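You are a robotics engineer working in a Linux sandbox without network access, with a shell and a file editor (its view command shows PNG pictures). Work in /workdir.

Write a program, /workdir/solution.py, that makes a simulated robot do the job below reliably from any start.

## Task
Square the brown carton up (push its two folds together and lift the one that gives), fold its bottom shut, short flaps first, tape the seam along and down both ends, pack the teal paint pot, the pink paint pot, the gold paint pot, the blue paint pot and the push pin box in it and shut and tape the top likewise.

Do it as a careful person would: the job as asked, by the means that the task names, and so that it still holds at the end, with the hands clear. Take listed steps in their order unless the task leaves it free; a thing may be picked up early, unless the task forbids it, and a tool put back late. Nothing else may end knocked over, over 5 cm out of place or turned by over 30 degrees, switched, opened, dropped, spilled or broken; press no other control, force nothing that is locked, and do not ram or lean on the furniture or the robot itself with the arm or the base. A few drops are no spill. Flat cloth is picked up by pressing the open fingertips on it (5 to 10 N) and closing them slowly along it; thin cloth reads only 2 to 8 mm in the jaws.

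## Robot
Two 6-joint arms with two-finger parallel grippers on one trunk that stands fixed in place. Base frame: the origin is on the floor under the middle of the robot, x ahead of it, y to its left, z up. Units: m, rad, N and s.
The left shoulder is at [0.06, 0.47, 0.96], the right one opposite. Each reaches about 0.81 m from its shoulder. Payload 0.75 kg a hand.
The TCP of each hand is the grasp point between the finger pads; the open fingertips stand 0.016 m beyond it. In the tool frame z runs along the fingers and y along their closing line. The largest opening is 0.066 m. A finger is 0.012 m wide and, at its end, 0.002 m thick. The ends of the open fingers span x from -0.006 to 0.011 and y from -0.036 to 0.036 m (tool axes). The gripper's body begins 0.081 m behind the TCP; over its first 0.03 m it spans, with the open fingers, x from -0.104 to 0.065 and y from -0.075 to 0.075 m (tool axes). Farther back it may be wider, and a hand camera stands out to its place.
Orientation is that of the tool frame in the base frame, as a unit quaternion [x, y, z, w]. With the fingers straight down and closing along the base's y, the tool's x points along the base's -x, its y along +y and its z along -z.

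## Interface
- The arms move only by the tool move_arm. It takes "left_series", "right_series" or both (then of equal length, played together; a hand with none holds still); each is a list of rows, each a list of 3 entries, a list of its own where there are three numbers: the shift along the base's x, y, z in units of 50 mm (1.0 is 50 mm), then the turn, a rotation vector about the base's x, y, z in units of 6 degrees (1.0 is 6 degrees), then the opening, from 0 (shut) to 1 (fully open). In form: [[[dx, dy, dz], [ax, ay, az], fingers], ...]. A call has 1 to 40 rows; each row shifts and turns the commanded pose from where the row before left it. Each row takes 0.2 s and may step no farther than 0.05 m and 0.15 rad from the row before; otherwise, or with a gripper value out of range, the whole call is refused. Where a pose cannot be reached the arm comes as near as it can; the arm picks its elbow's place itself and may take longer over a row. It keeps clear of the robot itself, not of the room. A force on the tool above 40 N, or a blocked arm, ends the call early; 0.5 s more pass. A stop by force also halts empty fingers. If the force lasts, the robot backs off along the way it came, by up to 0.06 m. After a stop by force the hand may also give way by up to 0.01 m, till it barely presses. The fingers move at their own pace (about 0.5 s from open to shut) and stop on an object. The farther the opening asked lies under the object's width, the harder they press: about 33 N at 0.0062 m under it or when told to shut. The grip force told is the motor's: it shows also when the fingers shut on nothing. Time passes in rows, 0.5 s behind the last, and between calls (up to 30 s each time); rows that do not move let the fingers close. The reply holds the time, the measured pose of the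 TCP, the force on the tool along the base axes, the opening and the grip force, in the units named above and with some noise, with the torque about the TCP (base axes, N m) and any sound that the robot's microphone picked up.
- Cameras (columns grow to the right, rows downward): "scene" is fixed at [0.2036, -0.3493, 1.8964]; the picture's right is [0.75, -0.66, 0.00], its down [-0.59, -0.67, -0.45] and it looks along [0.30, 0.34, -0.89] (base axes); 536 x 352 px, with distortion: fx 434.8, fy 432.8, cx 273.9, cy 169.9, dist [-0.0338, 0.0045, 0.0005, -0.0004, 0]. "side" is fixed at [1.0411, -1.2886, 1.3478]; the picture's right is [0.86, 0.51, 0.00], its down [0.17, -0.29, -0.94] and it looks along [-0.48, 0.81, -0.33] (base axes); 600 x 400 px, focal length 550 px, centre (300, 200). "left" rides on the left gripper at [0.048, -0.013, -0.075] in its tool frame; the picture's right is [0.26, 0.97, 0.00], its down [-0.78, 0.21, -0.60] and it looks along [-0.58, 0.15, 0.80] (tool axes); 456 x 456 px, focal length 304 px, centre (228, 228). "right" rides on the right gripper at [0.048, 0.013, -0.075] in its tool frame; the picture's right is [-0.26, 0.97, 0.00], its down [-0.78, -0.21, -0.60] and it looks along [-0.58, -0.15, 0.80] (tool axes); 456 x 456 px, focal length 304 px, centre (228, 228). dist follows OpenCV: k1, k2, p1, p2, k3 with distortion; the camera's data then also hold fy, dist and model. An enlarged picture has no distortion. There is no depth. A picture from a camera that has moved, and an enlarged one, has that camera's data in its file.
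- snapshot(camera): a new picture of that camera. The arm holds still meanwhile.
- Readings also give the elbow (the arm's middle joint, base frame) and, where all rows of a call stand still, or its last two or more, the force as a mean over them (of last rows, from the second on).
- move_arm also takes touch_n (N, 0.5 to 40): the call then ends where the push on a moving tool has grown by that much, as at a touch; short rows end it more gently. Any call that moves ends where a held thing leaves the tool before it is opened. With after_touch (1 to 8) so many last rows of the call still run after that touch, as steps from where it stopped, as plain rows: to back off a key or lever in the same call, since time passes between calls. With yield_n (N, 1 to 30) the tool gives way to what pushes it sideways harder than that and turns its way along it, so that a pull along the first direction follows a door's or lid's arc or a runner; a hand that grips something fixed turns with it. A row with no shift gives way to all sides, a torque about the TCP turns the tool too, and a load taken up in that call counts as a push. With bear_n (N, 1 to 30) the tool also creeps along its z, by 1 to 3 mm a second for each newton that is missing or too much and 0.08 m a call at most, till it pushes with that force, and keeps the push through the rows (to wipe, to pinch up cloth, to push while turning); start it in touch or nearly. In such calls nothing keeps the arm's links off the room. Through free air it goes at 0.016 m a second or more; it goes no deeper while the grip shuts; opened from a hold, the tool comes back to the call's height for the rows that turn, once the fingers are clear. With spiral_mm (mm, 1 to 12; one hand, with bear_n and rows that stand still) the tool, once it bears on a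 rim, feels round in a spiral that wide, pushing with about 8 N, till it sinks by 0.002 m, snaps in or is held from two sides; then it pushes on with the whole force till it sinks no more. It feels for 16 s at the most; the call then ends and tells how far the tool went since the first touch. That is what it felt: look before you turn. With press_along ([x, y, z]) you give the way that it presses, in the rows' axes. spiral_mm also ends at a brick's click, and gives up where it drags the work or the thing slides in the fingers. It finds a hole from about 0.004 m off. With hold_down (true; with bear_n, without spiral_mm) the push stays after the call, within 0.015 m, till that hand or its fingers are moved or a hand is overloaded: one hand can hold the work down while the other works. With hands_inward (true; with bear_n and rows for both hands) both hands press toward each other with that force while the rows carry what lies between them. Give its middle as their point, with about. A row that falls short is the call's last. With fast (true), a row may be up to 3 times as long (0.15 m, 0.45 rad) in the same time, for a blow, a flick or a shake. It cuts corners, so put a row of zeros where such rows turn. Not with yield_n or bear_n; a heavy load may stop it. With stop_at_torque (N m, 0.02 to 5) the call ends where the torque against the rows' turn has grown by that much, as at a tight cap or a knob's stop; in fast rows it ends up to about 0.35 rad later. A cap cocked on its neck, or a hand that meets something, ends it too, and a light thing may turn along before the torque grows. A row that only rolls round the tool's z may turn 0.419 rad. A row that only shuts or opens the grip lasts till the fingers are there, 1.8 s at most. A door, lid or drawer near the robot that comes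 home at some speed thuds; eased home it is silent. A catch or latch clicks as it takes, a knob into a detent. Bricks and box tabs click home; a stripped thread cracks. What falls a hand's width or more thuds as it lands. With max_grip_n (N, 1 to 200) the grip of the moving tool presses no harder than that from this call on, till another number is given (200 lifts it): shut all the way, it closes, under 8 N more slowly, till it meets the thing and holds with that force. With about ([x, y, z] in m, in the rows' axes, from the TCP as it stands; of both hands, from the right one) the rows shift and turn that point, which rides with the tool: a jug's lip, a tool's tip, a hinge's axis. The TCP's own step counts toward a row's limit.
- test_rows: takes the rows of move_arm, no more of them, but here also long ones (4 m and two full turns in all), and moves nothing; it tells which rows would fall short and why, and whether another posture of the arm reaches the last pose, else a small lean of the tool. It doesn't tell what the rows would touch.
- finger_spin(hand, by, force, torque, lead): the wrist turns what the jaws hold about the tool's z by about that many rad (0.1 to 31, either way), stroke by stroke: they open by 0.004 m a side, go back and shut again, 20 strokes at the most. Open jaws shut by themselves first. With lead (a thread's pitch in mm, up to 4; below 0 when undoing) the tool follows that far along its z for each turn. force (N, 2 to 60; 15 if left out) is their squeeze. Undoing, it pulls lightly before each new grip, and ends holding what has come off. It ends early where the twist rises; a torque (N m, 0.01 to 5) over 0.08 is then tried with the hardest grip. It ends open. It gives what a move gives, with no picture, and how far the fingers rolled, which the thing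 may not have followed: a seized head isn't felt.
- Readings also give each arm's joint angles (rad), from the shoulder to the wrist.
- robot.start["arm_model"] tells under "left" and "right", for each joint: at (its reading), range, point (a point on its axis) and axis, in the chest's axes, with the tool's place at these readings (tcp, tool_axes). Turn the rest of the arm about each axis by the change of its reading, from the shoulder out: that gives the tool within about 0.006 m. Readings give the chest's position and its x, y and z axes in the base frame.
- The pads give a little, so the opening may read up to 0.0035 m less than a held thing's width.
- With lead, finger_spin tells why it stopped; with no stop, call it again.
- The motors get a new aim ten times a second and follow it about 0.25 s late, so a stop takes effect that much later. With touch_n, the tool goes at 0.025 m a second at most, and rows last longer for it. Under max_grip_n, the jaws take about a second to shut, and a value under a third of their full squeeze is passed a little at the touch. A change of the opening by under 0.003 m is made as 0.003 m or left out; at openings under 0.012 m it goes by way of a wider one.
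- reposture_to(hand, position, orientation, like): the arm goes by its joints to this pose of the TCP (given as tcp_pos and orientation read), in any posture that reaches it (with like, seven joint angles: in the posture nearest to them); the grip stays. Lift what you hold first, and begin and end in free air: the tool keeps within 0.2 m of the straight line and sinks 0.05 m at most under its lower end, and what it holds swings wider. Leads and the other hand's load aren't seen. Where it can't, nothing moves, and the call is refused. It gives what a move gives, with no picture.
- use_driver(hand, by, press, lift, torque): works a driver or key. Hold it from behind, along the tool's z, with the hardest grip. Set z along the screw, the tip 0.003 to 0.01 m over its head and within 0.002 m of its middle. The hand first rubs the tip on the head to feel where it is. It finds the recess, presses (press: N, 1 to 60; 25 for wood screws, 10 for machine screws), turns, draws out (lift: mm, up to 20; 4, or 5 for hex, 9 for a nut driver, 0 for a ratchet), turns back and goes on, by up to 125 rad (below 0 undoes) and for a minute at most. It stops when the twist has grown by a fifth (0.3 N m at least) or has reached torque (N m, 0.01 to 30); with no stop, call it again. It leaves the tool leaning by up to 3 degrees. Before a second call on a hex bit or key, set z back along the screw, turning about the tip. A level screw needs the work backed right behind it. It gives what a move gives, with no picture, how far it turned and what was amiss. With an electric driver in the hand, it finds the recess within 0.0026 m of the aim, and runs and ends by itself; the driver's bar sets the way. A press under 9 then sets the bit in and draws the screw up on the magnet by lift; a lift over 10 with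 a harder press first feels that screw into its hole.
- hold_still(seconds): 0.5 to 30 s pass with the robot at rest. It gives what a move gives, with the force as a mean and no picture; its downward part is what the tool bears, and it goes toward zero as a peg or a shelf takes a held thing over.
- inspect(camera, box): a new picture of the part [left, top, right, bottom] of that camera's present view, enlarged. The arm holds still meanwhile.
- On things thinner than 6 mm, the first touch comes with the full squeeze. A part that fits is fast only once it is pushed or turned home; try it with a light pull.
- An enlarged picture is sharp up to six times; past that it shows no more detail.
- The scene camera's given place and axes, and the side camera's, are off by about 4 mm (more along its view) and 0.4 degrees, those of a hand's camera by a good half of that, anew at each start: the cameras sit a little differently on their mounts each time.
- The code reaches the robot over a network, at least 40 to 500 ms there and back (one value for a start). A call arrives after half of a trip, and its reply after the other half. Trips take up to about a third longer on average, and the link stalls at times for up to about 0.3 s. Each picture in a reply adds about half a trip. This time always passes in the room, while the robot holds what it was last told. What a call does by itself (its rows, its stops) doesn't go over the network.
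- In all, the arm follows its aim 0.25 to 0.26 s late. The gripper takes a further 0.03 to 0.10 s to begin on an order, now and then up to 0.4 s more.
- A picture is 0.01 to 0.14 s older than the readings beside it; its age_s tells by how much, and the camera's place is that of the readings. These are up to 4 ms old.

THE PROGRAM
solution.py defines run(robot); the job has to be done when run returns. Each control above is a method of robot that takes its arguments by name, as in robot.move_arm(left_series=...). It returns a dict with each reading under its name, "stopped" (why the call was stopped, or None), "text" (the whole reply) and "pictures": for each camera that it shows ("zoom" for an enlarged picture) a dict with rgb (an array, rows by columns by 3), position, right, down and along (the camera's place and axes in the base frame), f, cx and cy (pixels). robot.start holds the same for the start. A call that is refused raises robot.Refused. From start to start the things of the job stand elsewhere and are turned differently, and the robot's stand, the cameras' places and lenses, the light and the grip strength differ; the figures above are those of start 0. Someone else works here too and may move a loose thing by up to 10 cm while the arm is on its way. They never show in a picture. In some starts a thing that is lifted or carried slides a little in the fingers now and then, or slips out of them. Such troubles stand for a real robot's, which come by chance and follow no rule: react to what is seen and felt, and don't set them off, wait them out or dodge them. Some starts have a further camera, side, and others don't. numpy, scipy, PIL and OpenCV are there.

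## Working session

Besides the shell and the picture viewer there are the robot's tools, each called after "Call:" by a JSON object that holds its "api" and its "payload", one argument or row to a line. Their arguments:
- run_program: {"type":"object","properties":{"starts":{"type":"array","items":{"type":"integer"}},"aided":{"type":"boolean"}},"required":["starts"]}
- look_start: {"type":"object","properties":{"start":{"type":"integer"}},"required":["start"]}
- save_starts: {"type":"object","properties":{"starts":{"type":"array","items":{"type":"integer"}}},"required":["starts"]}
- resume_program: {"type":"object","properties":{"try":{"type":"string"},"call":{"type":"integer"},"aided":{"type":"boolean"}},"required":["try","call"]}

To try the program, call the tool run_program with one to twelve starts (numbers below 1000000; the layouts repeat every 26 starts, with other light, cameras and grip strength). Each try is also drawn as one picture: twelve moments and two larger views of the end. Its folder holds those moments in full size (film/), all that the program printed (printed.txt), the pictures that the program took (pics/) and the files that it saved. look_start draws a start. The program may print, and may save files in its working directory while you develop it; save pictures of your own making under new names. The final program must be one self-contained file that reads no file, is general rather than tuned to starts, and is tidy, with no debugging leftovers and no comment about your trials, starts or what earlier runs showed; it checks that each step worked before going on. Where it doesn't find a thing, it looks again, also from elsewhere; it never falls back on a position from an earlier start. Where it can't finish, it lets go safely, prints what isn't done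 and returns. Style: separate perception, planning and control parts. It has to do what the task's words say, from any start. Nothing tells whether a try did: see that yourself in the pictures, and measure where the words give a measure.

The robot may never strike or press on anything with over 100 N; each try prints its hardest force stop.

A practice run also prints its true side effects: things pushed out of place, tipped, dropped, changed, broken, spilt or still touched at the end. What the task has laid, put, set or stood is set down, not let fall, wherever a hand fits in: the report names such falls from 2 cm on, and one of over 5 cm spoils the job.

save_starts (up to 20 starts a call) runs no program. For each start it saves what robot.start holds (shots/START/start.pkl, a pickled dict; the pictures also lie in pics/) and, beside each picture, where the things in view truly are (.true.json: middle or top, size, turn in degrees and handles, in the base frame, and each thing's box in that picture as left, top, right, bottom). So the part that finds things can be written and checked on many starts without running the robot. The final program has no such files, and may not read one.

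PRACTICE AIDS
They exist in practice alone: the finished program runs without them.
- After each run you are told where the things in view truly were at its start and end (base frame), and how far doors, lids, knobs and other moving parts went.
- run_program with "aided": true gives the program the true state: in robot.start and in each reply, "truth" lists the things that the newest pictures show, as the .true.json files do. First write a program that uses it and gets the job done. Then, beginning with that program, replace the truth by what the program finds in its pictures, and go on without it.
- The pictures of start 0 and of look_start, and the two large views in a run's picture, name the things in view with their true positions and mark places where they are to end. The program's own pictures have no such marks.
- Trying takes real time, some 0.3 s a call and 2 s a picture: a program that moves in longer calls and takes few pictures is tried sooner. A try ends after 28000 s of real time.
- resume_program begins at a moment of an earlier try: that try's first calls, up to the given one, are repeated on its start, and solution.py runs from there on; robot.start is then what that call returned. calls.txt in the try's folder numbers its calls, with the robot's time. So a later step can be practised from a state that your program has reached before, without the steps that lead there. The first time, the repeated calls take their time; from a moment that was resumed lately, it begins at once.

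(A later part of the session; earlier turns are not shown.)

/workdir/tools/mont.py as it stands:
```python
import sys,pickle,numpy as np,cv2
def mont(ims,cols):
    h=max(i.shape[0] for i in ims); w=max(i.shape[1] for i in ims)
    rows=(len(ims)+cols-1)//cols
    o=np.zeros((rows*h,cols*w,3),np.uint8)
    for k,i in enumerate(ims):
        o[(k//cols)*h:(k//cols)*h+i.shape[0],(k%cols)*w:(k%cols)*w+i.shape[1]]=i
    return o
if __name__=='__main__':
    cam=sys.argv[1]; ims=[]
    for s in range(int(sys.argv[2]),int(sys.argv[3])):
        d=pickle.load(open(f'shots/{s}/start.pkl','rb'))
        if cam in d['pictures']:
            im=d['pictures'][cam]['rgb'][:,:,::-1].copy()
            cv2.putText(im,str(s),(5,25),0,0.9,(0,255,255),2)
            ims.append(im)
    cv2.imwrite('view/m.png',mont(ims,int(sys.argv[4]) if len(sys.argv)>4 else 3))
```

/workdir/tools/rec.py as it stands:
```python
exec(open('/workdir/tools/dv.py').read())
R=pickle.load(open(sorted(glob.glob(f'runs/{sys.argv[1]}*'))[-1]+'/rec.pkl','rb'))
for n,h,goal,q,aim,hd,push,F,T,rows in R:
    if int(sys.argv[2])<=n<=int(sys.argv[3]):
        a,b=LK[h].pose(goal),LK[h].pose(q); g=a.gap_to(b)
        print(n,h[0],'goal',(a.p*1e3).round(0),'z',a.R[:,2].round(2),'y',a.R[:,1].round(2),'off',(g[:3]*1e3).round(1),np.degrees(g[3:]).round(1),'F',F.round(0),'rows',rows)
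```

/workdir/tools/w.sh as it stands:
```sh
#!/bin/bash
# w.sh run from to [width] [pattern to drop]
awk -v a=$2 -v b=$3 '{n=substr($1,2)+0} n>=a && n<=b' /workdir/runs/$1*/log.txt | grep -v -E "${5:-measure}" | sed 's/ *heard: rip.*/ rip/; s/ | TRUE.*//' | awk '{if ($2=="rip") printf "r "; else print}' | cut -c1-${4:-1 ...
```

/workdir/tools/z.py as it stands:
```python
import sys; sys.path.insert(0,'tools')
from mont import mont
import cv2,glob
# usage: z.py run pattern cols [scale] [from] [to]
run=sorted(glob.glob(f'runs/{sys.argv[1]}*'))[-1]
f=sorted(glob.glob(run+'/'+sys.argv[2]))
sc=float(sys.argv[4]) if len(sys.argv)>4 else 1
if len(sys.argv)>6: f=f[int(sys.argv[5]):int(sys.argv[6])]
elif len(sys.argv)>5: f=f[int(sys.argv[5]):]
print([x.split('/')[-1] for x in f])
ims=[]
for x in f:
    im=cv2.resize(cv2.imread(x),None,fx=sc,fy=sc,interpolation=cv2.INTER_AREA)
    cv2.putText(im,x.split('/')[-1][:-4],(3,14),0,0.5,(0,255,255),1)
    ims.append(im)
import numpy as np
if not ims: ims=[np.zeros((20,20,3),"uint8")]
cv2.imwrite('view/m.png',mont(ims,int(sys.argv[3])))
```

```bash
cd /workdir; grep -A60 FAILED runs/128_start1/log.txt | sed -n 22,52p | grep -v '\^\^' | cut -c1-150; python3 tools/rec.py 128_start1 329 349
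```

```text
During handling of the above exception, another exception occurred:

Traceback (most recent call last):
  File "solution.py", line 2547, in all_steps
    try: step()
  File "solution.py", line 2381, in tape
    self.persist("taping the seam", lambda: end in self.taped, attempt)
  File "solution.py", line 1749, in persist
    self.back_off()
  File "solution.py", line 2512, in g
    r = f(self, *a, **k)
  File "solution.py", line 1768, in back_off
    self.put_back(arm)
  File "solution.py", line 2512, in g
    r = f(self, *a, **k)
  File "solution.py", line 2242, in put_back
    self.rig.follow({arm: way[:2]}, 0.008)
  File "solution.py", line 2512, in g
    r = f(self, *a, **k)
  File "solution.py", line 1442, in follow
    raise Trouble(f"the {arm.hand} arm cannot follow that way")
<run_path>.Trouble: the right arm cannot follow that way

#335 > back_off  | TRUE fB=90 rB=90 rW=89
#339 > put_back right | TRUE fB=90 rB=90 rW=89
#341    measure share 0.76 of 21 EST tape gun 640.2 -421.3 931.8 yaw -14.6 TRUE ([0.641, -0.429, 0.932], -17.0, 41, True)
329 r goal [ 394.   80. 1127.] z [ 0.58  0.53 -0.62] y [-0.77  0.61 -0.21] off [3.5 0.7 2.2] [ 0.1 -0.1  0.2] F [-1. -1. -8.] rows 3
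330 l goal [ 305.  615. 1051.] z [ 0.03 -0.03 -1.  ] y [-0.    1.   -0.03] off [-4.9  0.5 -0.8] [ 0.   0.2 -0.2] F [ 0.  0. -0.] rows 4
330 r goal [ 394.   80. 1127.] z [ 0.58  0.53 -0.62] y [-0.77  0.61 -0.21] off [4.5 0.2 3. ] [ 0.2 -0.1  0.1] F [-2. -4. -9.] rows 4
331 l goal [ 305.  615. 1051.] z [ 0.03 -0.03 -1.  ] y [-0.    1.   -0.03] off [-4.9  0.5 -0.8] [ 0.   0.2 -0.2] F [ 2. -1.  0.] rows 2
332 l goal [ 304.  615. 1101.] z [ 0.03 -0.03 -1.  ] y [ 0.    1.   -0.03] off [-2.3  2.9 -3.7] [-0.1  0.3 -0.1] F [-3. -3. -4.] rows 4
333 r goal [ 394.   80. 1167.] z [ 0.58  0.52 -0.62] y [-0.76  0.61 -0.2 ] off [ 4.9 -0.6  1.5] [ 0.2 -0.2 -0.1] F [ -8. -14. -12.] rows 3
334 r goal [ 575. -432.  953.] z [-0.04 -0.04 -1.  ] y [-0.17 -0.98  0.05] off [3.8 1.9 1.5] [-0.1 -0.3  0. ] F [-2. -0. -1.] rows 35
336 l goal [ 304.  615. 1101.] z [ 0.03 -0.03 -1.  ] y [ 0.    1.   -0.03] off [-1.7  3.3 -2.8] [-0.1  0.3 -0.2] F [-1. -2. -2.] rows 4
336 r goal [ 575. -432.  953.] z [-0.04 -0.04 -1.  ] y [-0.17 -0.98  0.05] off [3.9 1.1 1.5] [-0.  -0.2  0.1] F [-2.  0. -2.] rows 4
337 l goal [ 304.  615. 1101.] z [ 0.03 -0.03 -1.  ] y [ 0.    1.   -0.03] off [-1.7  3.3 -2.8] [-0.1  0.3 -0.2] F [-0. -0. -2.] rows 2
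338 l goal [ 304.  615. 1151.] z [ 0.03 -0.03 -1.  ] y [ 0.01  1.   -0.03] off [-1.8  3.1 -4.2] [-0.1  0.3 -0.1] F [-4. -3. -5.] rows 4
339 r goal [ 576. -432.  993.] z [-0.04 -0.04 -1.  ] y [-0.18 -0.98  0.05] off [ 4.  0. -3.] [-0.  -0.1  0.2] F [-12.  -1.  -8.] rows 3
340 r goal [ 575. -432.  953.] z [-0.04 -0.04 -1.  ] y [-0.17 -0.98  0.05] off [5.  0.1 0.8] [-0.  -0.4  0.2] F [12.  2. -2.] rows 5
342 r goal [ 575. -431.  882.] z [-0.03 -0.01 -1.  ] y [-0.16 -0.99  0.02] off [4.6 1.  2.2] [ 0.1 -0.5 -0.1] F [ 0.  0. -1.] rows 10
343 r goal [ 575. -431.  882.] z [-0.03 -0.01 -1.  ] y [-0.16 -0.99  0.02] off [ 2.1  1.  -5.7] [0.  0.6 0.2] F [1. 1. 0.] rows 2
344 r goal [ 515. -416.  762.] z [-0.03 -0.01 -1.  ] y [-0.14 -0.99  0.01] off [ 4.2 -1.6 -1.4] [-0.1  0.1 -0.9] F [ 2. -2.  2.] rows 14
345 r goal [ 515. -416.  762.] z [-0.03 -0.01 -1.  ] y [-0.14 -0.99  0.01] off [ 2.5  1.  -3.5] [ 0.1 -0.  -0.7] F [3. 0. 1.] rows 2
346 r goal [ 515. -417.  872.] z [-0.03 -0.01 -1.  ] y [-0.15 -0.99  0.02] off [ 4.3  1.7 -2.8] [-0.1  0.2 -0. ] F [-0. -0. -4.] rows 8
348 l goal [ 305.  615. 1051.] z [ 0.03 -0.03 -1.  ] y [-0.    1.   -0.03] off [-3.1  1.7 -1.2] [ 0.   0.2 -0.5] F [5. 2. 2.] rows 9
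349 r goal [ 292. -621. 1050.] z [-0.06 -0.01 -1.  ] y [-0.05  1.   -0.01] off [ 4.6  1.5 -1. ] [-0.2 -0.   0.2] F [ 5. -2.  2.] rows 36
```

```bash
cd /workdir; tools/w.sh 128_start4 265 400 150; grep -B16 ValueError runs/128_start4/log.txt | grep -v '\^\^' | cut -c1-150
```

```text
#265 done: folding the bottom shut cpu 11
#265 == checkpoint bottom
#265 > take_gun 
#283 gun taken 20.6 | hold -58.5 -12.2 -16.5 rot 5.3 -43.5 -3.1 EST -55.0 -18.0 -19.0 rot 0.0 -42.0 0.0
#283 > tape_stroke 
#288 gun seen None | hold -57.6 -19.4 -22.5 rot 8.0 -43.7 -4.4 EST -54.3 -17.9 -19.3 rot 1.3 -41.6 -1.2
#299 > set_roller   
#300      tape 128 -0 -66 21 | T 134 1 -70 psi -0 C 428 -51 -29 sw 2.0/-0.5 grip 12/16
#301      tape 128 0 -66 21 | T 134 1 -70 psi -0 C 428 -51 -29 sw 2.0/-0.4 grip 12/16
#302      tape 108 0 -60 21 | T 124 -2 -66 psi -2 C 428 -51 -29 sw 1.2/-0.6 grip 13/17
r #303      tape 119 -3 -42 21 | T 125 -3 -48 psi -3 C 428 -51 -29 sw 1.4/-0.5 grip 10/13
r #304      tape 120 -2 -28 21 | T 123 -4 -33 psi -3 C 428 -51 -29 sw 1.4/-0.2 grip 9/13
r #305      tape 119 1 -9 21 | T 124 -3 -14 psi -4 C 428 -51 -29 sw 1.5/0.5 grip 10/14
#305 > set_roller   
#306      tape 129 -2 3 21 | T 134 -0 -1 psi -0 C 428 -51 -29 sw 3.0/0.1 grip 8/12
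#307      tape 84 -1 17 21 | T 87 4 13 psi -1 C 428 -51 -29 sw 2.9/-0.2 grip 11/14
r #308      tape 86 5 16 21 | T 88 2 12 psi -1 C 428 -51 -29 sw 2.1/0.8 grip 13/16
r #309      tape 65 -1 11 21 | T 68 -5 12 psi -0 C 428 -51 -29 sw 1.1/-0.1 grip 10/14
r #310      tape 50 -0 13 21 | T 51 -3 12 psi -1 C 428 -51 -29 sw 1.1/0.1 grip 11/13
#315 gun seen None | hold -58.9 -20.1 -22.2 rot 7.8 -40.4 -5.9 EST -58.4 -16.8 -20.3 rot 1.8 -39.4 -2.8
#323     heard: snap 
#324 > set_roller   
#329      tape 49 -1 24 20 | T 52 11 25 psi -2 C 442 0 -32 sw 4.0/0.1 grip 12/12
#330      tape 49 -1 24 20 | T 51 9 24 psi -2 C 442 0 -32 sw 3.9/0.1 grip 12/12
r #331      tape 48 2 12 20 | T 51 4 12 psi -2 C 442 0 -32 sw 2.2/0.2 grip 14/15
r #332      tape 26 -1 11 20 | T 28 -2 12 psi -1 C 442 0 -32 sw 0.3/-0.3 grip 13/14
r #333      tape 8 -2 12 20 | T 9 -4 12 psi -2 C 442 0 -32 sw 0.3/-0.3 grip 12/13
r #334      tape -9 -1 12 20 | T -7 -4 12 psi -3 C 442 0 -32 sw 0.5/-0.1 grip 12/13
r #335      tape -27 0 12 20 | T -26 -2 12 psi -3 C 442 0 -32 sw 0.5/-0.0 grip 13/14
r #336      tape -43 1 12 20 | T -40 -3 12 psi -5 C 442 0 -32 sw 0.7/0.2 grip 13/14
r #337      tape -59 -0 11 20 | T -59 -3 12 psi -5 C 442 0 -32 sw 0.5/-0.1 grip 13/14
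r #338      tape -78 -1 12 20 | T -76 -2 12 psi -6 C 442 0 -32 sw 0.5/-0.2 grip 13/13
r #339      tape -93 -0 13 20 | T -92 -0 12 psi -7 C 442 0 -32 sw 0.4/-0.2 grip 14/14
#340      tape -94 -1 23 20 | T -93 -2 24 psi -7 C 442 0 -32 sw 0.5/0.0 grip 13/13
#341      tape -111 0 23 20 | T -94 -3 37 psi -70 C 442 0 -32 sw 0.7/0.4 grip 11/13
#342 gun seen None | hold -62.6 -19.6 -20.4 rot 7.4 -39.9 -2.8 EST -61.5 -19.5 -20.0 rot 5.4 -40.0 2.5
#342 > set_roller   
#343      tape -108 -2 25 20 | T -100 -6 39 psi -70 C 442 0 -32 sw -0.3/0.1 grip 10/12
#344      tape -131 1 -21 20 | T -122 -2 -7 psi -70 C 442 0 -32 sw -0.2/0.2 grip 14/14
#345      tape -101 -1 -21 20 | T -121 -4 -8 psi -70 C 465 -15 -31 sw -3.0/-2.0 grip 24/19
#346      tape -102 -4 -36 20 | T -119 -4 -23 psi -70 C 480 -25 -31 sw -3.0/-2.5 grip 24/18
#347 gun seen None | hold -62.4 -18.8 -20.0 rot 7.1 -39.8 -3.4 EST -26.4 -4.1 -21.6 rot 5.4 -40.0 2.5
#347 > set_roller   
#348      tape -130 -1 -41 20 | T -129 1 -27 psi -70 C 480 -25 -31 sw -0.7/-0.2 grip 21/13
#349      tape -130 -1 -40 20 | T -129 2 -27 psi -70 C 480 -25 -31 sw -0.2/-0.1 grip 21/13
#350      tape -102 -3 -39 20 | T -120 151 -24 psi -70 C 416 -168 -31 sw -3.0/-2.0 grip 178/18
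#351      tape -103 -3 -53 20 | T -121 149 -40 psi -70 C 429 -176 -32 sw -3.0/-2.4 grip 174/19
#352      tape -132 -1 -52 20 | T -131 153 -39 psi -70 C 429 -176 -32 sw -1.1/-0.3 grip 171/14
#353     heard: snap 
#356 > put_back right
#359 gun seen None | hold -59.2 -13.7 -16.8 rot 1.1 -43.4 -0.7 EST -52.8 -17.9 -16.2 rot 1.3 -42.3 -1.5
#369    redness 1.9 1.8 1.9 1.9 1.8 1.8 1.8 1.9 1.9 1.8 0.9 0.9 0.9 0.9 1.0 1.0
#371    redness 2.0 1.9 1.9 1.9 1.9 1.9 1.9 1.9 1.9 2.0 1.0 1.0 1.0 0.9 1.0 1.0
#373    redness 2.0 2.0 1.9 2.0 2.0 1.9 2.0 2.0 1.9 2.0 1.0 1.0 1.0 1.0 1.0 1.0
#375    redness 2.0 1.9 1.9 1.9 1.9 1.9 2.0 2.0 2.0 2.0 1.0 0.9 0.9 1.0 1.0 1.0
#375 tape_holds left False
#375 trouble with taping the seam: the tape does not lie all along the seam and down both ends
#375 > back_off 
#382 > take_gun 
#400 gun taken 19.2 | hold -55.8 -9.3 -19.5 rot 12.9 -39.7 -5.2 EST -55.0 -18.0 -19.0 rot 0.0 -42.0 0.0
#400 > tape_stroke 
#400 Traceback (most recent call last):
#400 end, cpu 27.0 TRUE fB=90 rB=90 rW=89
  File "solution.py", line 2371, in attempt
    self.tape_stroke()
  File "solution.py", line 2512, in g
    r = f(self, *a, **k)
  File "solution.py", line 2317, in tape_stroke
    self.travel(right, seam.gun_at(Seam.START, 0.045).shifted(UP * 0.02) @ right.hold.inverse())
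  File "solution.py", line 1584, in travel
    way = Route(self.room(arm, beside=self.rig.other(arm).balls), arm.goal, goal).find()
  File "solution.py", line 830, in find
    if self.is_clear(self.start, self.goal):
  File "solution.py", line 825, in is_clear
    q = np.linspace(a, b, int(self.span(a, b) / 0.035) + 2)
ValueError: cannot convert float NaN to integer
```

```bash
cd /workdir; tools/w.sh 128_start3 690 810 150
```

```text
#690      drive 1.6 [0.0, 2.4] TRUE bB=90 bT=-10 fB=90 fT=-9 lB=90 lT=103 lW=89 rT=94 [0.37, -0.115, 0.79]
#692 > press_shut right front 
#700      drive 0.9 [0.0, 0.0] TRUE bB=90 bT=56 fB=90 fT=-9 lT=87 rB=90 rT=88 rW=89 [0.371, -0.116, 0.79]
#701      drive 1.2 [0.0, 0.0] TRUE bB=90 bT=56 fB=90 fT=-8 lT=87 rB=90 rT=88 rW=89 [0.371, -0.116, 0.79]
#702      drive 1.5 [0.0, 0.0] TRUE bB=90 bT=56 fB=90 fT=2 lT=87 rB=90 rT=88 rW=89 [0.371, -0.116, 0.79]
#703      drive 1.4 [0.0, 0.0] TRUE bB=90 bT=57 fB=90 fT=15 lT=87 rB=90 rT=88 rW=89 [0.371, -0.116, 0.79]
#704      drive 1.2 [0.0, 0.0] TRUE bB=90 bT=57 fB=90 fT=26 lT=87 rB=90 rT=88 rW=89 [0.372, -0.116, 0.79]
#705      drive 1.5 [0.0, 0.0] TRUE bB=90 bT=57 fT=39 lT=87 lW=89 rB=90 rT=88 rW=89 [0.372, -0.116, 0.79]
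#706      drive 3.0 [0.0, 0.0] TRUE bT=57 fB=90 fT=50 lT=87 lW=89 rB=90 rT=88 rW=89 [0.372, -0.115, 0.79]
#708      drive 2.9 [0.0, 2.1] TRUE bT=57 fB=90 fT=62 lT=88 lW=89 rB=90 rT=88 rW=89 [0.372, -0.116, 0.79]
#712      drive 9.9 [0.4, 12.0] TRUE bT=57 fB=90 fT=66 lT=88 lW=89 rB=90 rT=88 rW=89 [0.373, -0.115, 0.79]
#713      drive 19.4 [0.4, 12.0] TRUE bT=58 fB=90 fT=67 lT=88 lW=89 rB=90 rT=88 rW=89 [0.374, -0.115, 0.79]
#717 > back_off 
#725 done: folding the top shut cpu 10
#725 == checkpoint top
#725 > take_gun 
#744 gun taken 19.0 | hold -52.5 -17.0 -17.9 rot 11.0 -40.0 -4.3 EST -55.0 -18.0 -19.0 rot 0.0 -42.0 0.0
#744 > tape_stroke 
#748 gun seen None | hold -55.8 -8.8 -21.2 rot 10.5 -40.6 -3.8 EST -54.9 -18.1 -24.4 rot 1.3 -40.2 -0.8
#756 > set_roller   
#757      tape 128 -2 -67 19 | T -126 -2 -67 psi 1 C 413 -40 142 sw 0.9/-0.4 grip -16/13
#758      tape 128 -2 -67 19 | T -126 -2 -66 psi 1 C 413 -40 142 sw 0.9/-0.4 grip -16/13
r #759      tape 109 -3 -60 20 | T -121 1 -63 psi -2 C 413 -40 142 sw 0.3/-0.6 grip -16/14
#760      tape 119 -1 -40 20 | T -120 -0 -44 psi -3 C 413 -40 142 sw 0.4/-0.2 grip -16/14
#761      tape 120 -2 -26 20 | T -119 1 -29 psi -3 C 413 -40 142 sw 0.4/-0.2 grip -15/13
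#762      tape 120 -0 -10 20 | T -120 2 -13 psi -3 C 413 -40 142 sw 0.6/-0.1 grip -15/14
#762 > set_roller   
#763      tape 130 -1 2 19 | T -128 -8 1 psi 0 C 413 -40 142 sw 3.0/0.2 grip -15/12
#764      tape 106 -2 18 19 | T -104 -5 16 psi -2 C 413 -40 142 sw 2.3/-0.2 grip -14/12
#765      tape 81 -6 2 19 | T -75 2 1 psi 1 C 413 -40 142 sw 0.8/-1.2 grip -14/12
#766      tape 56 -8 -5 19 | T -44 4 -14 psi 2 C 413 -40 142 sw -0.5/-2.0 grip -14/13
#767      tape 55 -3 4 19 | T -42 4 -22 psi 1 C 413 -40 142 sw -0.1/-0.9 grip -15/14
#768      tape 55 1 10 19 | T -43 -2 -24 psi 0 C 413 -40 142 sw -0.1/0.1 grip -18/15
#769      tape 54 3 12 19 | T -44 5 -24 psi 0 C 413 -40 142 sw -1.0/0.4 grip -17/15
#770      tape 54 3 12 19 | T -44 2 -24 psi -0 C 413 -40 142 sw -1.0/0.4 grip -18/15
#775 gun seen None | hold -56.9 -11.3 -22.6 rot 3.0 -39.7 -1.6 EST -18.8 -18.8 -25.1 rot -0.2 -38.4 -2.5
#780 > set_roller   
#781      tape 46 -0 21 19 | T -40 -7 -17 psi -1 C 413 -40 142 sw 2.0/-0.1 grip -17/14
#782      tape 44 -0 22 19 | T -40 -7 -16 psi -1 C 413 -40 142 sw 2.1/0.0 grip -16/14
#783      tape 44 -2 5 19 | T -39 -7 -32 psi -1 C 413 -40 142 sw 2.0/-0.6 grip -17/14
#784      tape 43 -4 5 19 | T -39 -6 -40 psi -3 C 413 -40 142 sw 2.0/-1.0 grip -15/14
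#785      tape 41 -2 9 19 | T -38 -7 -42 psi -3 C 413 -40 142 sw 2.0/-0.3 grip -16/13
#786      tape 41 -1 11 19 | T -37 -6 -43 psi -3 C 413 -40 142 sw 2.0/-0.2 grip -16/13
#787      tape 39 1 12 19 | T -37 -7 -44 psi -3 C 413 -40 142 sw 2.0/0.2 grip -16/13
#788      tape 38 -0 11 19 | T -38 -6 -44 psi -3 C 413 -40 142 sw 2.1/0.1 grip -16/13
#789      tape 38 0 12 19 | T -37 -8 -45 psi -3 C 413 -40 142 sw 1.9/0.1 grip -17/13
#790      tape 37 0 12 19 | T -36 -7 -45 psi -3 C 413 -40 142 sw 2.0/0.2 grip -16/13
#791      tape 37 1 13 19 | T -36 -7 -45 psi -3 C 413 -40 142 sw 2.0/0.4 grip -16/13
#792      tape 37 1 12 19 | T -38 -7 -45 psi -3 C 412 -40 142 sw 2.1/0.4 grip -17/13
#793      tape 37 1 12 19 | T -38 -6 -45 psi -3 C 412 -39 142 sw 2.1/0.3 grip -16/13
#794      tape 37 1 12 19 | T -38 -6 -46 psi -3 C 412 -39 142 sw 2.1/0.3 grip -16/13
#795      tape 36 1 12 19 | T -38 -6 -46 psi -3 C 412 -39 142 sw 2.1/0.5 grip -16/13
#796      tape 36 -1 11 19 | T -38 -6 -47 psi -3 C 411 -39 142 sw 2.1/-0.0 grip -16/12
#797      tape 35 -1 12 19 | T -36 -6 -47 psi -3 C 411 -39 142 sw 2.0/-0.1 grip -16/12
#798      tape 35 -0 12 19 | T -37 -7 -47 psi -3 C 410 -39 142 sw 2.0/-0.0 grip -16/12
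#799      tape 35 -1 11 19 | T -37 -7 -47 psi -3 C 410 -39 142 sw 2.0/-0.0 grip -16/12
#800      tape 35 -1 12 19 | T -37 -7 -47 psi -3 C 410 -39 142 sw 2.0/-0.1 grip -16/12
#801      tape 34 -1 12 19 | T -37 -7 -47 psi -3 C 410 -39 142 sw 2.0/-0.0 grip -16/12
#802      tape 34 -1 12 19 | T -37 -8 -47 psi -3 C 410 -39 142 sw 2.0/-0.1 grip -17/12
#803      tape 34 -1 12 19 | T -38 -7 -47 psi -3 C 410 -39 142 sw 2.1/-0.1 grip -17/12
#803 trouble with taping the seam: the gun sticks
#803 > back_off 
#807      tape 24 -1 50 19 | T -34 -6 -9 psi -2 C 401 -30 141 sw 2.0/-0.2 grip -17/14
#807 > put_back right
#808     heard: snap 
#809 gun seen None | hold -54.9 -19.4 -17.8 rot 1.1 -41.3 -1.2 EST -55.4 -18.6 -19.4 rot 1.7 -38.9 -1.2
```

```bash
cd /workdir; awk '{n=substr($1,2)+0} n>=600 && n<=727' runs/128_start3/log.txt | grep -v "drive" | cut -c1-230; python3 tools/rec.py 128_start3 686 716;  ls runs/128_start3/pics | grep png | tail -62 | head -30 | tr '\n' ' '
```

```text
#603    measure share 0.87 of 87 EST push pin box 391.5 -9.4 937.2 yaw -132.3 TRUE ([0.384, -0.005, 0.955], -132.0, 0, True)
#603 hold 11.8 1.4 28.9 120.6 -119.8 -13.9 48.0 0
#606    measure share 0.70 of 230 EST corner 89.5 bT=-22 bB=89 fT=-21 fB=90 lB=90 rB=90 front 390.8 -74.6 791.0 yaw -179.9 | TRUE bT=-21 fB=90 fT=-22 lB=90 lW=89 rW=89 front ([0.386, -0.072, 0.79], -179.0, 90)
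#613    measure share 0.76 of 38 EST push pin box 388.5 -10.7 748.7 yaw -131.7 TRUE ([0.381, -0.007, 0.764], -132.0, 0, True)
#613 done: packing cpu 24
#613 == checkpoint packed | TRUE bB=90 bT=-21 fB=90 fT=-22 lW=89 rW=89
#615    measure share 0.76 of 107 EST tape gun 506.7 -427.1 770.3 yaw -18.9 TRUE ([0.502, -0.421, 0.769], -17.0, 0, True)
#615 > steer   | TRUE 
#620    measure share 0.96 of 297 EST corner 89.3 bT=-21 bB=89 fT=-21 fB=90 lB=90 rB=90 front 391.8 -74.1 791.0 yaw -179.7 | TRUE bB=90 bT=-21 fB=90 fT=-22 lW=89 rW=89 front ([0.386, -0.072, 0.79], -179.0, 90)
#629    measure share 0.95 of 369 EST corner 89.9 bT=-10 bB=89 fT=-8 fB=90 lB=90 rB=90 front 342.9 -57.4 791.0 yaw 121.9 | TRUE bB=90 bT=-10 fB=90 fT=-9 lW=89 rW=89 front ([0.336, -0.056, 0.79], 122.0, 90)
#629 > fold_pair   | TRUE bB=90 bT=-10 fB=90 fT=-9 lW=89 rW=89
#634    measure share 0.88 of 348 EST corner 89.3 bT=-10 bB=89 fT=-8 fB=90 lB=90 rB=90 front 343.0 -58.5 791.0 yaw 121.9 | TRUE bT=-10 fT=-9 lB=90 lW=89 rB=90 rW=89 front ([0.336, -0.056, 0.79], 122.0, 90)
#658    measure share 0.94 of 401 EST corner 89.1 bT=-11 bB=89 fT=-8 fB=90 lT=67 lB=90 rT=69 rB=90 front 342.3 -58.8 791.0 yaw 121.7 | TRUE bT=-10 fT=-9 lB=90 lT=68 lW=89 rB=90 rT=68 rW=89 front ([0.336, -0.056, 0.79], 122.0, 90)
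#658 > steer   | TRUE bT=-10 fT=-9 lB=90 lT=68 lW=89 rB=90 rT=68 rW=89
#663    measure share 0.95 of 322 EST corner 89.3 bT=-10 bB=89 fT=-8 fB=90 lT=66 lB=90 rT=69 rB=90 front 343.8 -58.3 791.0 yaw 121.8 | TRUE bB=90 bT=-10 fB=90 fT=-9 lT=68 lW=89 rT=68 rW=89 front ([0.336, -0.056, 0.79], 122.0, 90)
#675    measure share 0.89 of 349 EST corner 89.4 bT=-9 bB=89 fT=-8 fB=90 lT=66 lB=90 rT=68 rB=90 front 382.6 -117.6 791.0 yaw 148.1 | TRUE bB=90 bT=-9 fB=90 fT=-9 lT=68 lW=89 rT=67 rW=89 front ([0.376, -0.115, 0.79], 148.0, 90)
#675 > fold_long_flaps  | TRUE bB=90 bT=-9 fB=90 fT=-9 lT=68 lW=89 rT=67 rW=89
#680    measure share 0.88 of 325 EST corner 89.4 bT=-10 bB=89 fT=-8 fB=90 lT=68 lB=90 rT=67 rB=90 front 381.8 -117.5 791.0 yaw 148.0 | TRUE bB=90 bT=-9 fB=90 fT=-9 lT=68 lW=89 rT=67 rW=89 front ([0.376, -0.115, 0.79], 148.0, 90)
#692 > press_shut right front  | TRUE bB=90 bT=56 fT=-9 lT=87 lW=89 rB=90 rT=88 rW=89
#695    measure share 0.96 of 218 EST corner 89.4 bT=58 bB=89 fT=-8 fB=90 lT=88 lB=90 rT=88 rB=90 front 377.7 -118.0 791.0 yaw 146.6 | TRUE bB=90 bT=56 fB=90 fT=-9 lT=87 rB=90 rT=88 rW=89 front ([0.371, -0.116, 0.79], 147.0, 90)
#715     stopped in row 2 (right hand): the force on the tool passed its limit at 40 N (the readings are from after the stop); the commanded pose is now the measured one
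#717 trouble with folding the long flaps: stopped in row 2 (right hand): the force on the tool passed its limit at 40 N (the readings are from after the stop); the commanded pose is now the measured one
#717 > back_off  | TRUE bT=46 fB=90 fT=89 lT=90 lW=89 rB=90 rT=90 rW=89
#725 done: folding the top shut cpu 10
#725 == checkpoint top | TRUE 
#725 > take_gun  | TRUE 
#727    measure share 0.88 of 103 EST tape gun 504.2 -423.0 770.3 yaw -17.9 TRUE ([0.502, -0.421, 0.769], -17.0, 0, True)
686 l goal [394.  64. 896.] z [ 0.7  -0.54 -0.46] y [ 0.53  0.83 -0.16] off [ 0.3 -0.8  1.6] [-0.2 -0.2 -0.2] F [-5.  4.  3.] rows 2
687 r goal [401. -79. 840.] z [-0.07 -0.08 -0.99] y [ 0.95 -0.3  -0.04] off [ 3.1  1.6 15.2] [ 1.1 -1.2  0.7] F [ 1.  0. 12.] rows 13
688 r goal [401. -79. 840.] z [-0.07 -0.08 -0.99] y [ 0.95 -0.3  -0.04] off [ 2.  -4.1 -5.3] [-0.3 -0.2 -0.5] F [3. 2. 4.] rows 3
689 r goal [401. -79. 840.] z [-0.07 -0.08 -0.99] y [ 0.95 -0.3  -0.04] off [ 1.8 -4.4 -4.8] [-0.5 -0.  -0.6] F [ 5.  4. -1.] rows 3
690 r goal [401. -79. 840.] z [-0.07 -0.08 -0.99] y [ 0.95 -0.3  -0.04] off [ 2.7 -4.9 -1.6] [-0.5 -0.1 -0.7] F [ 1.  1. -2.] rows 3
691 l goal [364.  18. 875.] z [ 0.97 -0.1  -0.22] y [0.24 0.45 0.86] off [-0.1  0.4  3.4] [-1.1  0.1  0.3] F [-2.  8.  4.] rows 18
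692 r goal [405. -73. 914.] z [-0.07 -0.08 -0.99] y [ 0.95 -0.3  -0.04] off [ 2.1 -2.7 -0.4] [-0.3 -0.4 -0.9] F [ 0.  0. -4.] rows 5
693 r goal [ 354. -155.  962.] z [ 0.21  0.37 -0.91] y [-0.85  0.52  0.01] off [ 0.3  2.8 -0.8] [-0.1  0.1 -0.2] F [6. 6. 0.] rows 35
696 r goal [ 349. -155.  962.] z [ 0.22  0.36 -0.91] y [-0.84  0.54  0.01] off [-0.4  3.8 -1.1] [0.  0.1 0.1] F [ 6.  4. -0.] rows 1
697 r goal [ 349. -155.  962.] z [ 0.22  0.36 -0.91] y [-0.84  0.54  0.01] off [-1.3  1.7  0.2] [ 0.1 -0.  -0.1] F [ 4.  7. -0.] rows 1
698 r goal [ 349. -155.  962.] z [ 0.22  0.36 -0.91] y [-0.84  0.54  0.01] off [ 0.1 -0.2  0.4] [ 0.2 -0.  -0. ] F [4. 5. 0.] rows 1
699 r goal [ 349. -155.  902.] z [ 0.22  0.36 -0.91] y [-0.84  0.55  0.01] off [-0.1 -1.4 -0.7] [ 0.  -0.   0.2] F [-1.  1.  3.] rows 5
700 l goal [364.  18. 875.] z [ 0.97 -0.1  -0.22] y [0.24 0.45 0.86] off [-0.4 -0.8  2.4] [-0.7 -0.1  0.3] F [-1.  5.  2.] rows 3
700 r goal [ 355. -146.  909.] z [ 0.22  0.36 -0.91] y [-0.84  0.55  0.01] off [-0.1 -0.7 -1.5] [-0.3 -0.2  0.1] F [-3. -6. -1.] rows 3
701 l goal [364.  18. 875.] z [ 0.97 -0.1  -0.22] y [0.24 0.45 0.86] off [-0.4 -0.6  1.4] [-0.6 -0.1  0.3] F [-1.  5.  2.] rows 3
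701 r goal [ 363. -135.  914.] z [ 0.22  0.36 -0.91] y [-0.84  0.55  0.01] off [-0.9 -1.5 -1.2] [-0.3 -0.1  0.1] F [-5. -7. -0.] rows 3
702 l goal [364.  18. 875.] z [ 0.97 -0.1  -0.22] y [0.24 0.45 0.86] off [-0.5 -0.3  1.1] [-0.6 -0.   0.4] F [-1.  5.  3.] rows 3
702 r goal [ 370. -123.  915.] z [ 0.22  0.36 -0.91] y [-0.84  0.55  0.01] off [-1.1 -3.2 -1.9] [-0.6  0.   0.1] F [-6. -8. -0.] rows 3
703 l goal [364.  18. 875.] z [ 0.97 -0.1  -0.22] y [0.24 0.45 0.86] off [-0.4 -0.1  1.4] [-0.6 -0.1  0.5] F [-0.  5.  3.] rows 3
703 r goal [ 378. -112.  912.] z [ 0.22  0.36 -0.91] y [-0.84  0.55  0.01] off [-1.3 -3.  -1.1] [-0.6  0.   0.1] F [-6. -8.  1.] rows 3
704 l goal [364.  18. 875.] z [ 0.97 -0.1  -0.22] y [0.24 0.45 0.86] off [-0.4 -0.1  1.4] [-0.6 -0.1  0.5] F [-1.  4.  2.] rows 3
704 r goal [ 385. -101.  907.] z [ 0.22  0.36 -0.91] y [-0.84  0.55  0.01] off [-0.3 -3.1 -0.3] [-0.6  0.   0. ] F [-7. -9.  1.] rows 3
705 l goal [364.  18. 875.] z [ 0.97 -0.1  -0.22] y [0.24 0.45 0.86] off [-0.2 -0.6  1.9] [-0.7 -0.1  0.5] F [-0.  5.  2.] rows 3
705 r goal [391. -92. 899.] z [ 0.22  0.36 -0.91] y [-0.84  0.55  0.01] off [ 0.4 -3.3  0.5] [-0.4 -0.1 -0.1] F [-8. -9.  3.] rows 3
706 l goal [364.  18. 875.] z [ 0.97 -0.1  -0.22] y [0.24 0.45 0.86] off [-0.2 -0.6  1.9] [-0.6 -0.1  0.5] F [-1.  3.  3.] rows 3
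706 r goal [395. -85. 888.] z [ 0.22  0.36 -0.91] y [-0.84  0.55  0.01] off [ 1.1 -2.2  2.7] [-0.1 -0.4 -0.1] F [-7. -8.  4.] rows 3
707 l goal [364.  18. 875.] z [ 0.97 -0.1  -0.22] y [0.24 0.45 0.86] off [-0.2 -0.6  1.9] [-0.6 -0.1  0.5] F [-1.  3.  2.] rows 3
707 r goal [398. -81. 876.] z [ 0.22  0.36 -0.91] y [-0.84  0.55  0.01] off [ 1.7 -1.3  4.5] [ 0.  -0.6 -0.1] F [-6. -7.  5.] rows 3
708 l goal [364.  18. 875.] z [ 0.97 -0.1  -0.22] y [0.24 0.45 0.86] off [-0.2 -0.6  1.9] [-0.6 -0.1  0.5] F [-2.  3.  3.] rows 3
708 r goal [398. -81. 876.] z [ 0.22  0.36 -0.91] y [-0.84  0.55  0.01] off [ 2.3 -0.7  3. ] [ 0.3 -0.4 -0.2] F [-1. -3.  7.] rows 3
709 l goal [364.  18. 875.] z [ 0.97 -0.1  -0.22] y [0.24 0.45 0.86] off [0.6 0.3 0.8] [-0.2 -0.1  0.6] F [-1.  3.  1.] rows 2
709 r goal [399. -80. 866.] z [ 0.22  0.36 -0.91] y [-0.84  0.55  0.01] off [ 3.4 -0.4 10.8] [ 0.7 -1.  -0.1] F [-5. -7. 16.] rows 2
710 l goal [364.  18. 875.] z [ 0.97 -0.1  -0.22] y [0.24 0.45 0.86] off [0.6 0.3 0.8] [-0.1 -0.1  0.5] F [0. 4. 2.] rows 3
710 r goal [399. -80. 866.] z [ 0.22  0.36 -0.91] y [-0.84  0.55  0.01] off [ 3.   0.4 10.9] [ 0.7 -1.1  0.1] F [-2. -6. 20.] rows 3
711 l goal [364.  18. 875.] z [ 0.97 -0.1  -0.22] y [0.24 0.45 0.86] off [ 0.5 -0.1  0.6] [-0.1 -0.1  0.4] F [-2.  2.  2.] rows 3
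711 r goal [399. -80. 866.] z [ 0.22  0.36 -0.91] y [-0.84  0.55  0.01] off [ 3.7 -0.2 10.9] [ 0.7 -1.1 -0. ] F [-3. -5. 24.] rows 3
712 l goal [364.  18. 875.] z [ 0.97 -0.1  -0.22] y [0.24 0.45 0.86] off [0.4 0.2 0.3] [ 0.1 -0.1  0.3] F [-2.  2.  1.] rows 3
712 r goal [399. -80. 866.] z [ 0.22  0.36 -0.91] y [-0.84  0.55  0.01] off [ 3.6 -0.3  9.9] [ 0.6 -1.1  0.1] F [-5. -6. 24.] rows 3
713 l goal [364.  18. 875.] z [ 0.97 -0.1  -0.22] y [0.24 0.45 0.86] off [ 0.3  0.3 -0.1] [ 0.3 -0.1  0.2] F [-0.  4. -1.] rows 2
713 r goal [399. -80. 856.] z [ 0.22  0.36 -0.91] y [-0.84  0.55  0.01] off [ 4.6  0.3 19.1] [ 1.  -1.6  0.1] F [ -7. -10.  35.] rows 2
714 l goal [364.  18. 875.] z [ 0.97 -0.1  -0.22] y [0.24 0.45 0.86] off [ 0.3 -0.4  0.5] [ 0.6 -0.4 -0.1] F [-0.  4.  1.] rows 4
714 r goal [399. -80. 856.] z [ 0.22  0.36 -0.91] y [-0.84  0.55  0.01] off [ 4.4  0.9 18.9] [ 1.2 -1.6  0.1] F [-6. -8. 36.] rows 4
715 l goal [364.  18. 875.] z [ 0.97 -0.1  -0.22] y [0.24 0.45 0.86] off [1.4 1.5 0.2] [ 0.4 -0.4  0.4] F [ 1. -1.  0.] rows 2
682_left.png 683_right.png 684_zoom.png 687_left.png 688_right.png 689_zoom.png 712_left.png 713_right.png 714_zoom.png 717_left.png 718_right.png 719_zoom.png 729_left.png 730_right.png 731_zoom.png 734_left.png 735_right.png 736_zoom.png 751_right.png 752_zoom.png 784_right.png 805_left.png 806_zoom.png 808_left.png 809_zoom.png 813_left.png 814_zoom.png 832_left.png 833_zoom.png 838_left.png 
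```

```bash
cd /workdir; python3 tools/z.py 128_start3 'pics/[78][0-9][0-9]_*.png' 4 0.8 9 21
```

```text
['734_left.png', '735_right.png', '736_zoom.png', '751_right.png', '752_zoom.png', '784_right.png', '805_left.png', '806_zoom.png', '808_left.png', '809_zoom.png', '813_left.png', '814_zoom.png']
```

View /workdir/view/m.png

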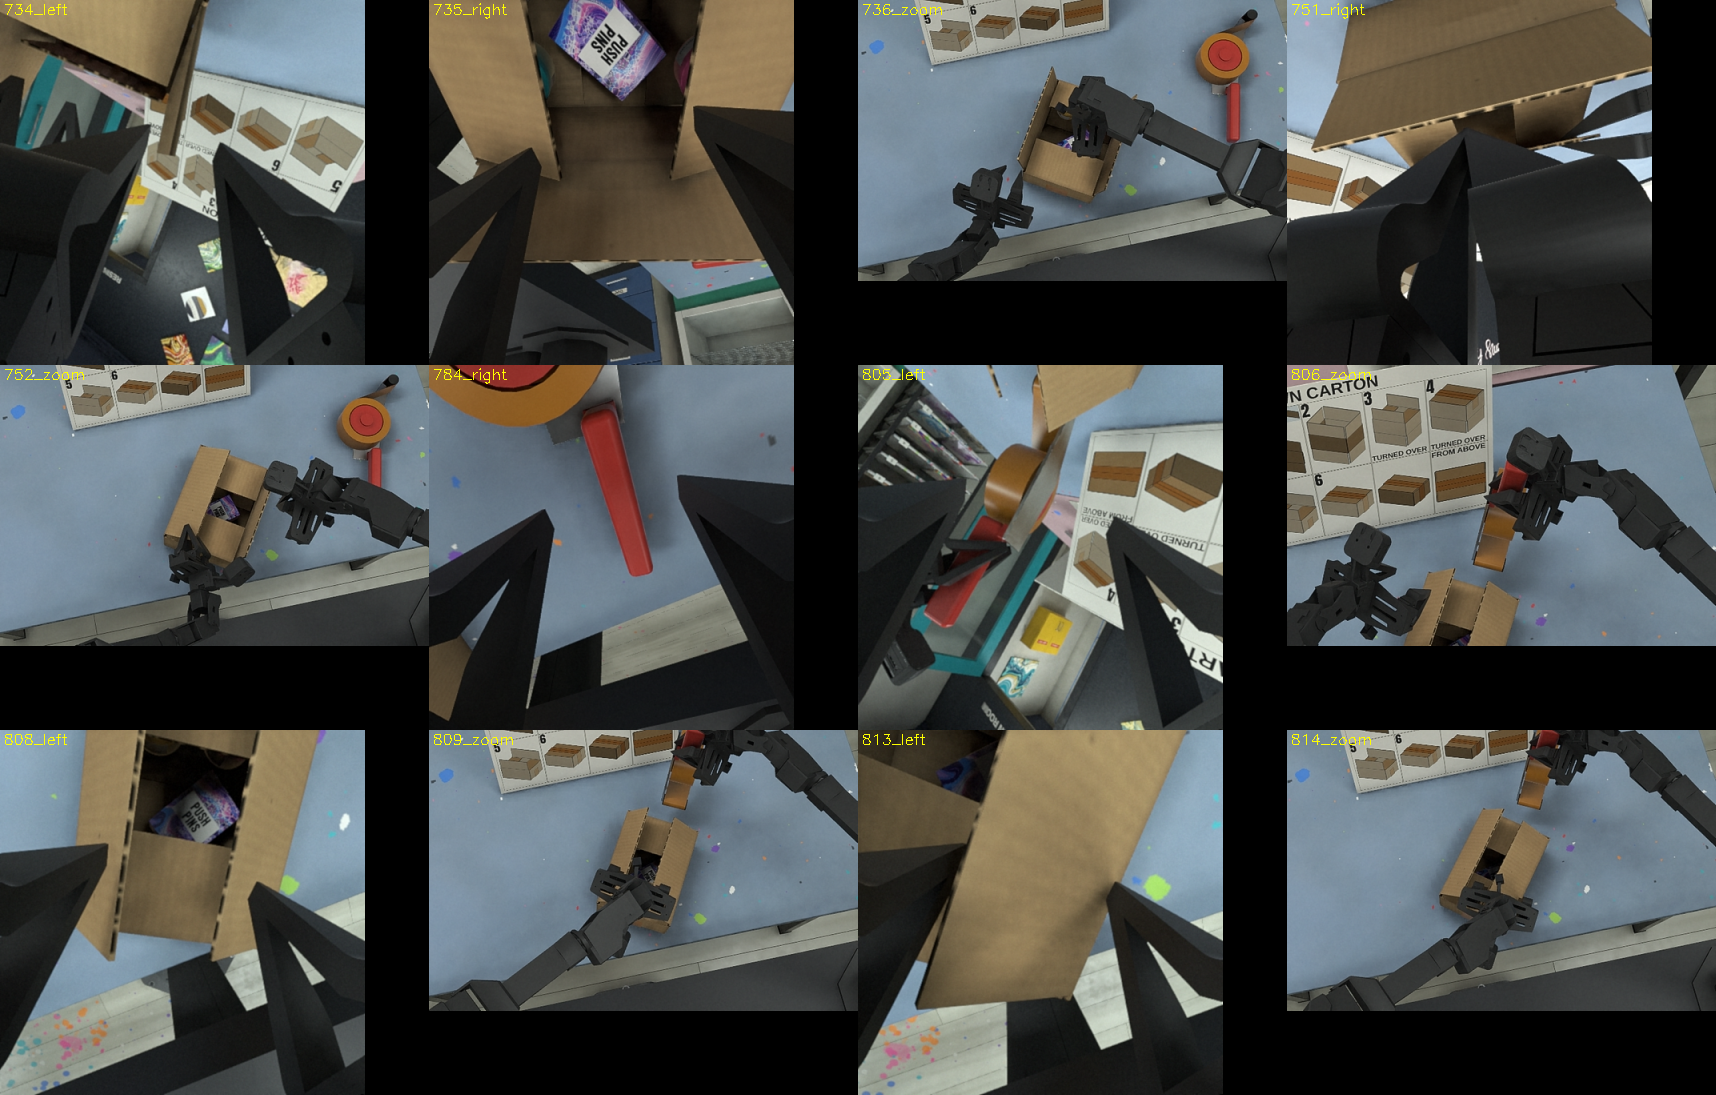

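```bash
cd /workdir; for r in runs/128_start* runs/120_start*; do awk -v r=$r '/> press_shut right/{on=1; s=r " " $1 ":"; next} on&&/drive/{match($0,/\[[^]]*\]/); s=s " " $3 substr($0,RSTART,RLENGTH)} on&&/> (press_shut left|back_off)/{print s; on=0}' $r/log.txt | sed 's/\[0.0, 0.0\]//g' | cut -c6-200; done; sed -n 1,80p src/b_things.py
```

```text
128_start1 #188: 0.8 0.8 3.3 4.7[7.5, 0.5] 1.3[7.5, 0.5] 2.3[7.5, 0.5] 1.4[7.3, 2.2] 3.5[7.3, 2.2] 4.5[1.9, 4.5] 3.8[0.0, 3.1]
128_start2 #192: 4.6[0.0, 2.2] 4.8[0.0, 1.6] 0.7[0.0, 1.6] 5.0[6.1, 1.4] 3.4[6.1, 1.4] 3.1[6.9, 2.1] 1.4[6.9, 2.1] 2.1[6.9, 2.1] 5.1[3.0, 3.3] 3.0[1.0, 5.1]
128_start3 #215: 2.2 2.2 3.9[3.8, 0.3] 2.3[3.8, 0.3] 3.3[3.8, 0.3] 3.3[3.8, 0.3] 2.1[4.6, 2.3] 3.1[4.6, 2.3] 4.3[0.4, 1.7] 2.1[0.0, 3.5]
128_start3 #692: 0.9 1.2 1.5 1.4 1.2 1.5 3.0 2.9[0.0, 2.1] 9.9[0.4, 12.0] 19.4[0.4, 12.0]
128_start4 #212: 1.9 1.9 2.4 4.7[7.4, 0.2] 3.2[7.4, 0.2] 3.1[7.4, 0.2] 1.2[7.5, 2.0] 4.2[3.0, 2.6] 3.4[1.2, 4.6] 3.4[1.2, 4.6]
128_start5 #205: 0.1 0.4 4.3[4.6, 0.0] 2.6[7.4, 0.4] 2.4[7.4, 0.4] 1.4[7.4, 0.4] 0.9[7.4, 0.4] 2.6[7.4, 0.4] 3.1[7.2, 2.2] 3.1[7.2, 2.2]
128_start8 #211: 0.7 0.7 3.4[0.9, 0.1] 5.5[6.8, 0.0] 3.4[6.8, 0.0] 3.4[6.8, 0.0] 3.1[6.8, 0.0] 5.1[4.1, 2.8] 3.5[0.4, 3.5] 3.2[0.4, 3.5]
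128_start8 #827: 1.3 1.0 1.3 1.3 2.2 2.5 2.0[0.6, 2.4] 2.3[1.0, 4.4] 1.0[1.3, 5.9] 1.0[1.3, 5.9]
120_start0 #212: 2.4 1.0 3.6[4.0, 0.0] 3.2[4.0, 0.0] 2.8[6.8, 0.2] 2.7[6.8, 0.2] 2.4[6.8, 0.2] 1.4[7.1, 2.1] 2.4[7.1, 2.1] 3.7[2.7, 3.8]
120_start0 #681: 1.0 1.3 1.0 0.8 3.5[2.0, 0.0] 3.4[3.8, 0.0] 3.4[3.8, 0.0] 3.4[3.8, 0.0] 2.4[4.6, 1.8] 0.9[5.2, 3.8]
120_start1 #192: 1.4 1.1 3.2[3.0, 0.0] 3.5[4.1, 0.0] 3.3[5.1, 0.1] 3.3[5.1, 0.1] 2.9[5.1, 0.1] 1.5[5.7, 2.0] 2.8[5.7, 2.0] 4.1[1.6, 3.6]
120_start10 #219: 1.3 0.5 4.8[5.5, 0.0] 2.7[5.5, 0.0] 3.0[5.5, 0.0] 0.8[6.2, 2.0] 1.0[6.2, 2.0] 3.4[6.2, 2.0] 3.7[1.6, 0.9] 2.4[1.1, 3.1]
120_start10 #722: 1.1 0.7 0.7 0.7 1.7 1.2 1.9 1.3[0.2, 2.2] 2.3[0.3, 4.0] 3.3[0.3, 4.0] 2.3[0.3, 4.0]
120_start13 #232: 1.0 0.7 3.8[4.5, 0.0] 3.5[4.5, 0.0] 3.5[4.5, 0.0] 3.3[4.5, 0.0] 3.3[4.5, 0.0] 1.6[5.3, 2.3] 1.7[5.3, 2.3] 2.1[5.3, 2.3]
120_start13 #702: 0.5 0.2 0.5 1.5 6.3[6.2, 0.0] 3.0[8.5, 0.0] 2.9[8.5, 0.0] 1.8[8.5, 0.0] 2.6[8.5, 0.0] 2.7[8.9, 1.7]
120_start7 #236: 1.2 0.4 4.4[4.1, 0.4] 2.8[4.1, 0.4] 4.0[7.9, 1.4] 1.0[7.9, 1.4] 2.4[7.9, 1.4] 5.5[4.0, 3.0] 4.8[0.0, 3.4] 3.8[0.0, 4.5]
120_start7 #740: 2.9 2.9 2.6 2.5 1.4 1.5 1.8 1.2[0.3, 3.9] 3.4[0.3, 3.9] 3.2[0.3, 3.9]
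120_start8 #212: 1.9 1.9 2.5 5.1[6.8, 0.0] 2.5[6.8, 0.0] 2.5[6.8, 0.0] 1.2[7.1, 1.7] 2.4[7.1, 1.7] 4.1[3.2, 3.1] 3.5[1.5, 4.2]


# ======================================================================================
# The things of the job
# ======================================================================================

USUAL_TABLE = 0.74                  # a first guess of the table's height
BOARD = 0.0034                      # thickness of the card
HALF_LENGTH, HALF_WIDTH = 0.105, 0.075
LONG_HINGE, SHORT_HINGE = 0.048, 0.044
FLAP, SLOT = 0.076, 0.003
WALLS = ("front", "right", "back", "left")
LONG_WALLS, SHORT_WALLS = ("front", "back"), ("left", "right")
BOTTOM, TOP = 1, -1

POTS = ("teal paint pot", "pink paint pot", "gold paint pot", "blue paint pot")
PINS, GUN, LEAFLET, CARTON = "push pin box", "tape gun", "leaflet", "carton"
ITEMS = POTS + (PINS,)
GUN_MIDDLE, ROLLER, ROLLER_RADIUS = 0.029, vec(0.1415, -0.0505, 0), 0.012
LEAN = Pose(R=turn_about(1, 0.49))


def drum(x, y, radius, low, high, colour=None):
    return Box.between(None, Pose(), (x - radius, y - radius, low), (x + radius, y + radius, high), colour, True)


def cuboid(low, high, colour=None, frame=Pose()):
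    return Box.between(None, frame, low, high, colour)


SHAPES = {name: [drum(0, 0, 0.0255, 0.027, 0.0395, name.split()[0]), drum(0, 0, 0.024, 0, 0.027)] for name in POTS}
SHAPES[PINS] = [cuboid((-0.025, -0.0375, 0), (0.025, 0.0375, 0.034), "purple")]
SHAPES[GUN] = [cuboid((-0.1515, -0.030, -0.016), (-0.0226, -0.008, 0.016), "red"), cuboid((-0.04, -0.028, -0.025), (-0.023, -0.01, -0.016), "red"),
               drum(0.0373, 0.0102, 0.0525, -0.024, 0.024, "tape"), drum(0.0373, 0.0102, 0.034, 0.0238, 0.0252, "hub"),
               cuboid((0.02, -0.0003, -0.024), (0.102, 0.0003, 0.024), "tape", Pose.on_level(0.0839, 0.0344, 0, rad(-62.5))),
               drum(*ROLLER[:2], ROLLER_RADIUS, -0.024, 0.024, "tape"), cuboid((0.134, -0.05, -0.025), (0.152, -0.037, 0.0255)),
               cuboid((-0.04, -0.042, -GUN_MIDDLE), (0.14, 0.005, -0.025))]
SHAPES[LEAFLET] = [cuboid((0, -0.21, 0), (0.002, 0.21, 0.1), "print", LEAN),
                   cuboid((0, -0.21, 0.1), (0.002, 0.21, 0.304), None, LEAN),
                   cuboid((0.004, -0.21, 0), (0.06, 0.21, 0.25), None, LEAN), cuboid((0.1, -0.21, 0), (0.193, 0.21, 0.17))]


def fits_in(name, opening):
    """Whether a gripper's opening is that at which it holds a thing."""
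    return 0.016 < opening < 0.028 if name == GUN else 0.042 < opening < 0.056


class Thing:
    """A loose thing of one of the known shapes."""

    def __init__(self, name, pose):
        self.name, self.pose = name, pose

    def changed(self, pose):
        return Thing(self.name, pose)

    def slid(self, x, y, angle):
        return self.changed(self.pose.moved(vec(x, y, 0, 0, 0, angle)))

    def slips(self, shift, angle):
        """The ways, as rows of six numbers, in which its pose may be off if it has slid and turned on the table."""
        return np.diag([shift, shift, 0, 0, 0, angle])[[0, 1] if self.name in POTS else [0, 1, 5]]

    def slips_in(self, tool, shift, swivel, rock=0.03):
        """The like for a thing between the fingers, which swivels about their closing line and rocks across it."""
        shifts = [np.r_[axis * by, 0, 0, 0] for axis, by in zip(tool.R.T, (shift, shift / 2, shift))]
        return np.array(shifts + [np.r_[np.cross(axis, self.pose.p - tool.p), axis] * by for axis, by in zip(tool.R.T, (rock, swivel, rock))])

    def boxes(self):
        return [Box(self.name, self.pose @ part.pose, part.half, part.colour, part.drum) for part in SHAPES[self.name]]


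class Carton(Thing):
    """Four walls and eight flaps. Its frame lies in its middle, x along the long walls, z from top to bottom.

    `corner` is the angle between the front and the left wall; a flap's angle is 0 in line with its wall
    and a right angle when shut. Flaps are named (wall, end), the end being BOTTOM or TOP.
    """

    def __init__(self, pose, corner, flaps=None):
```

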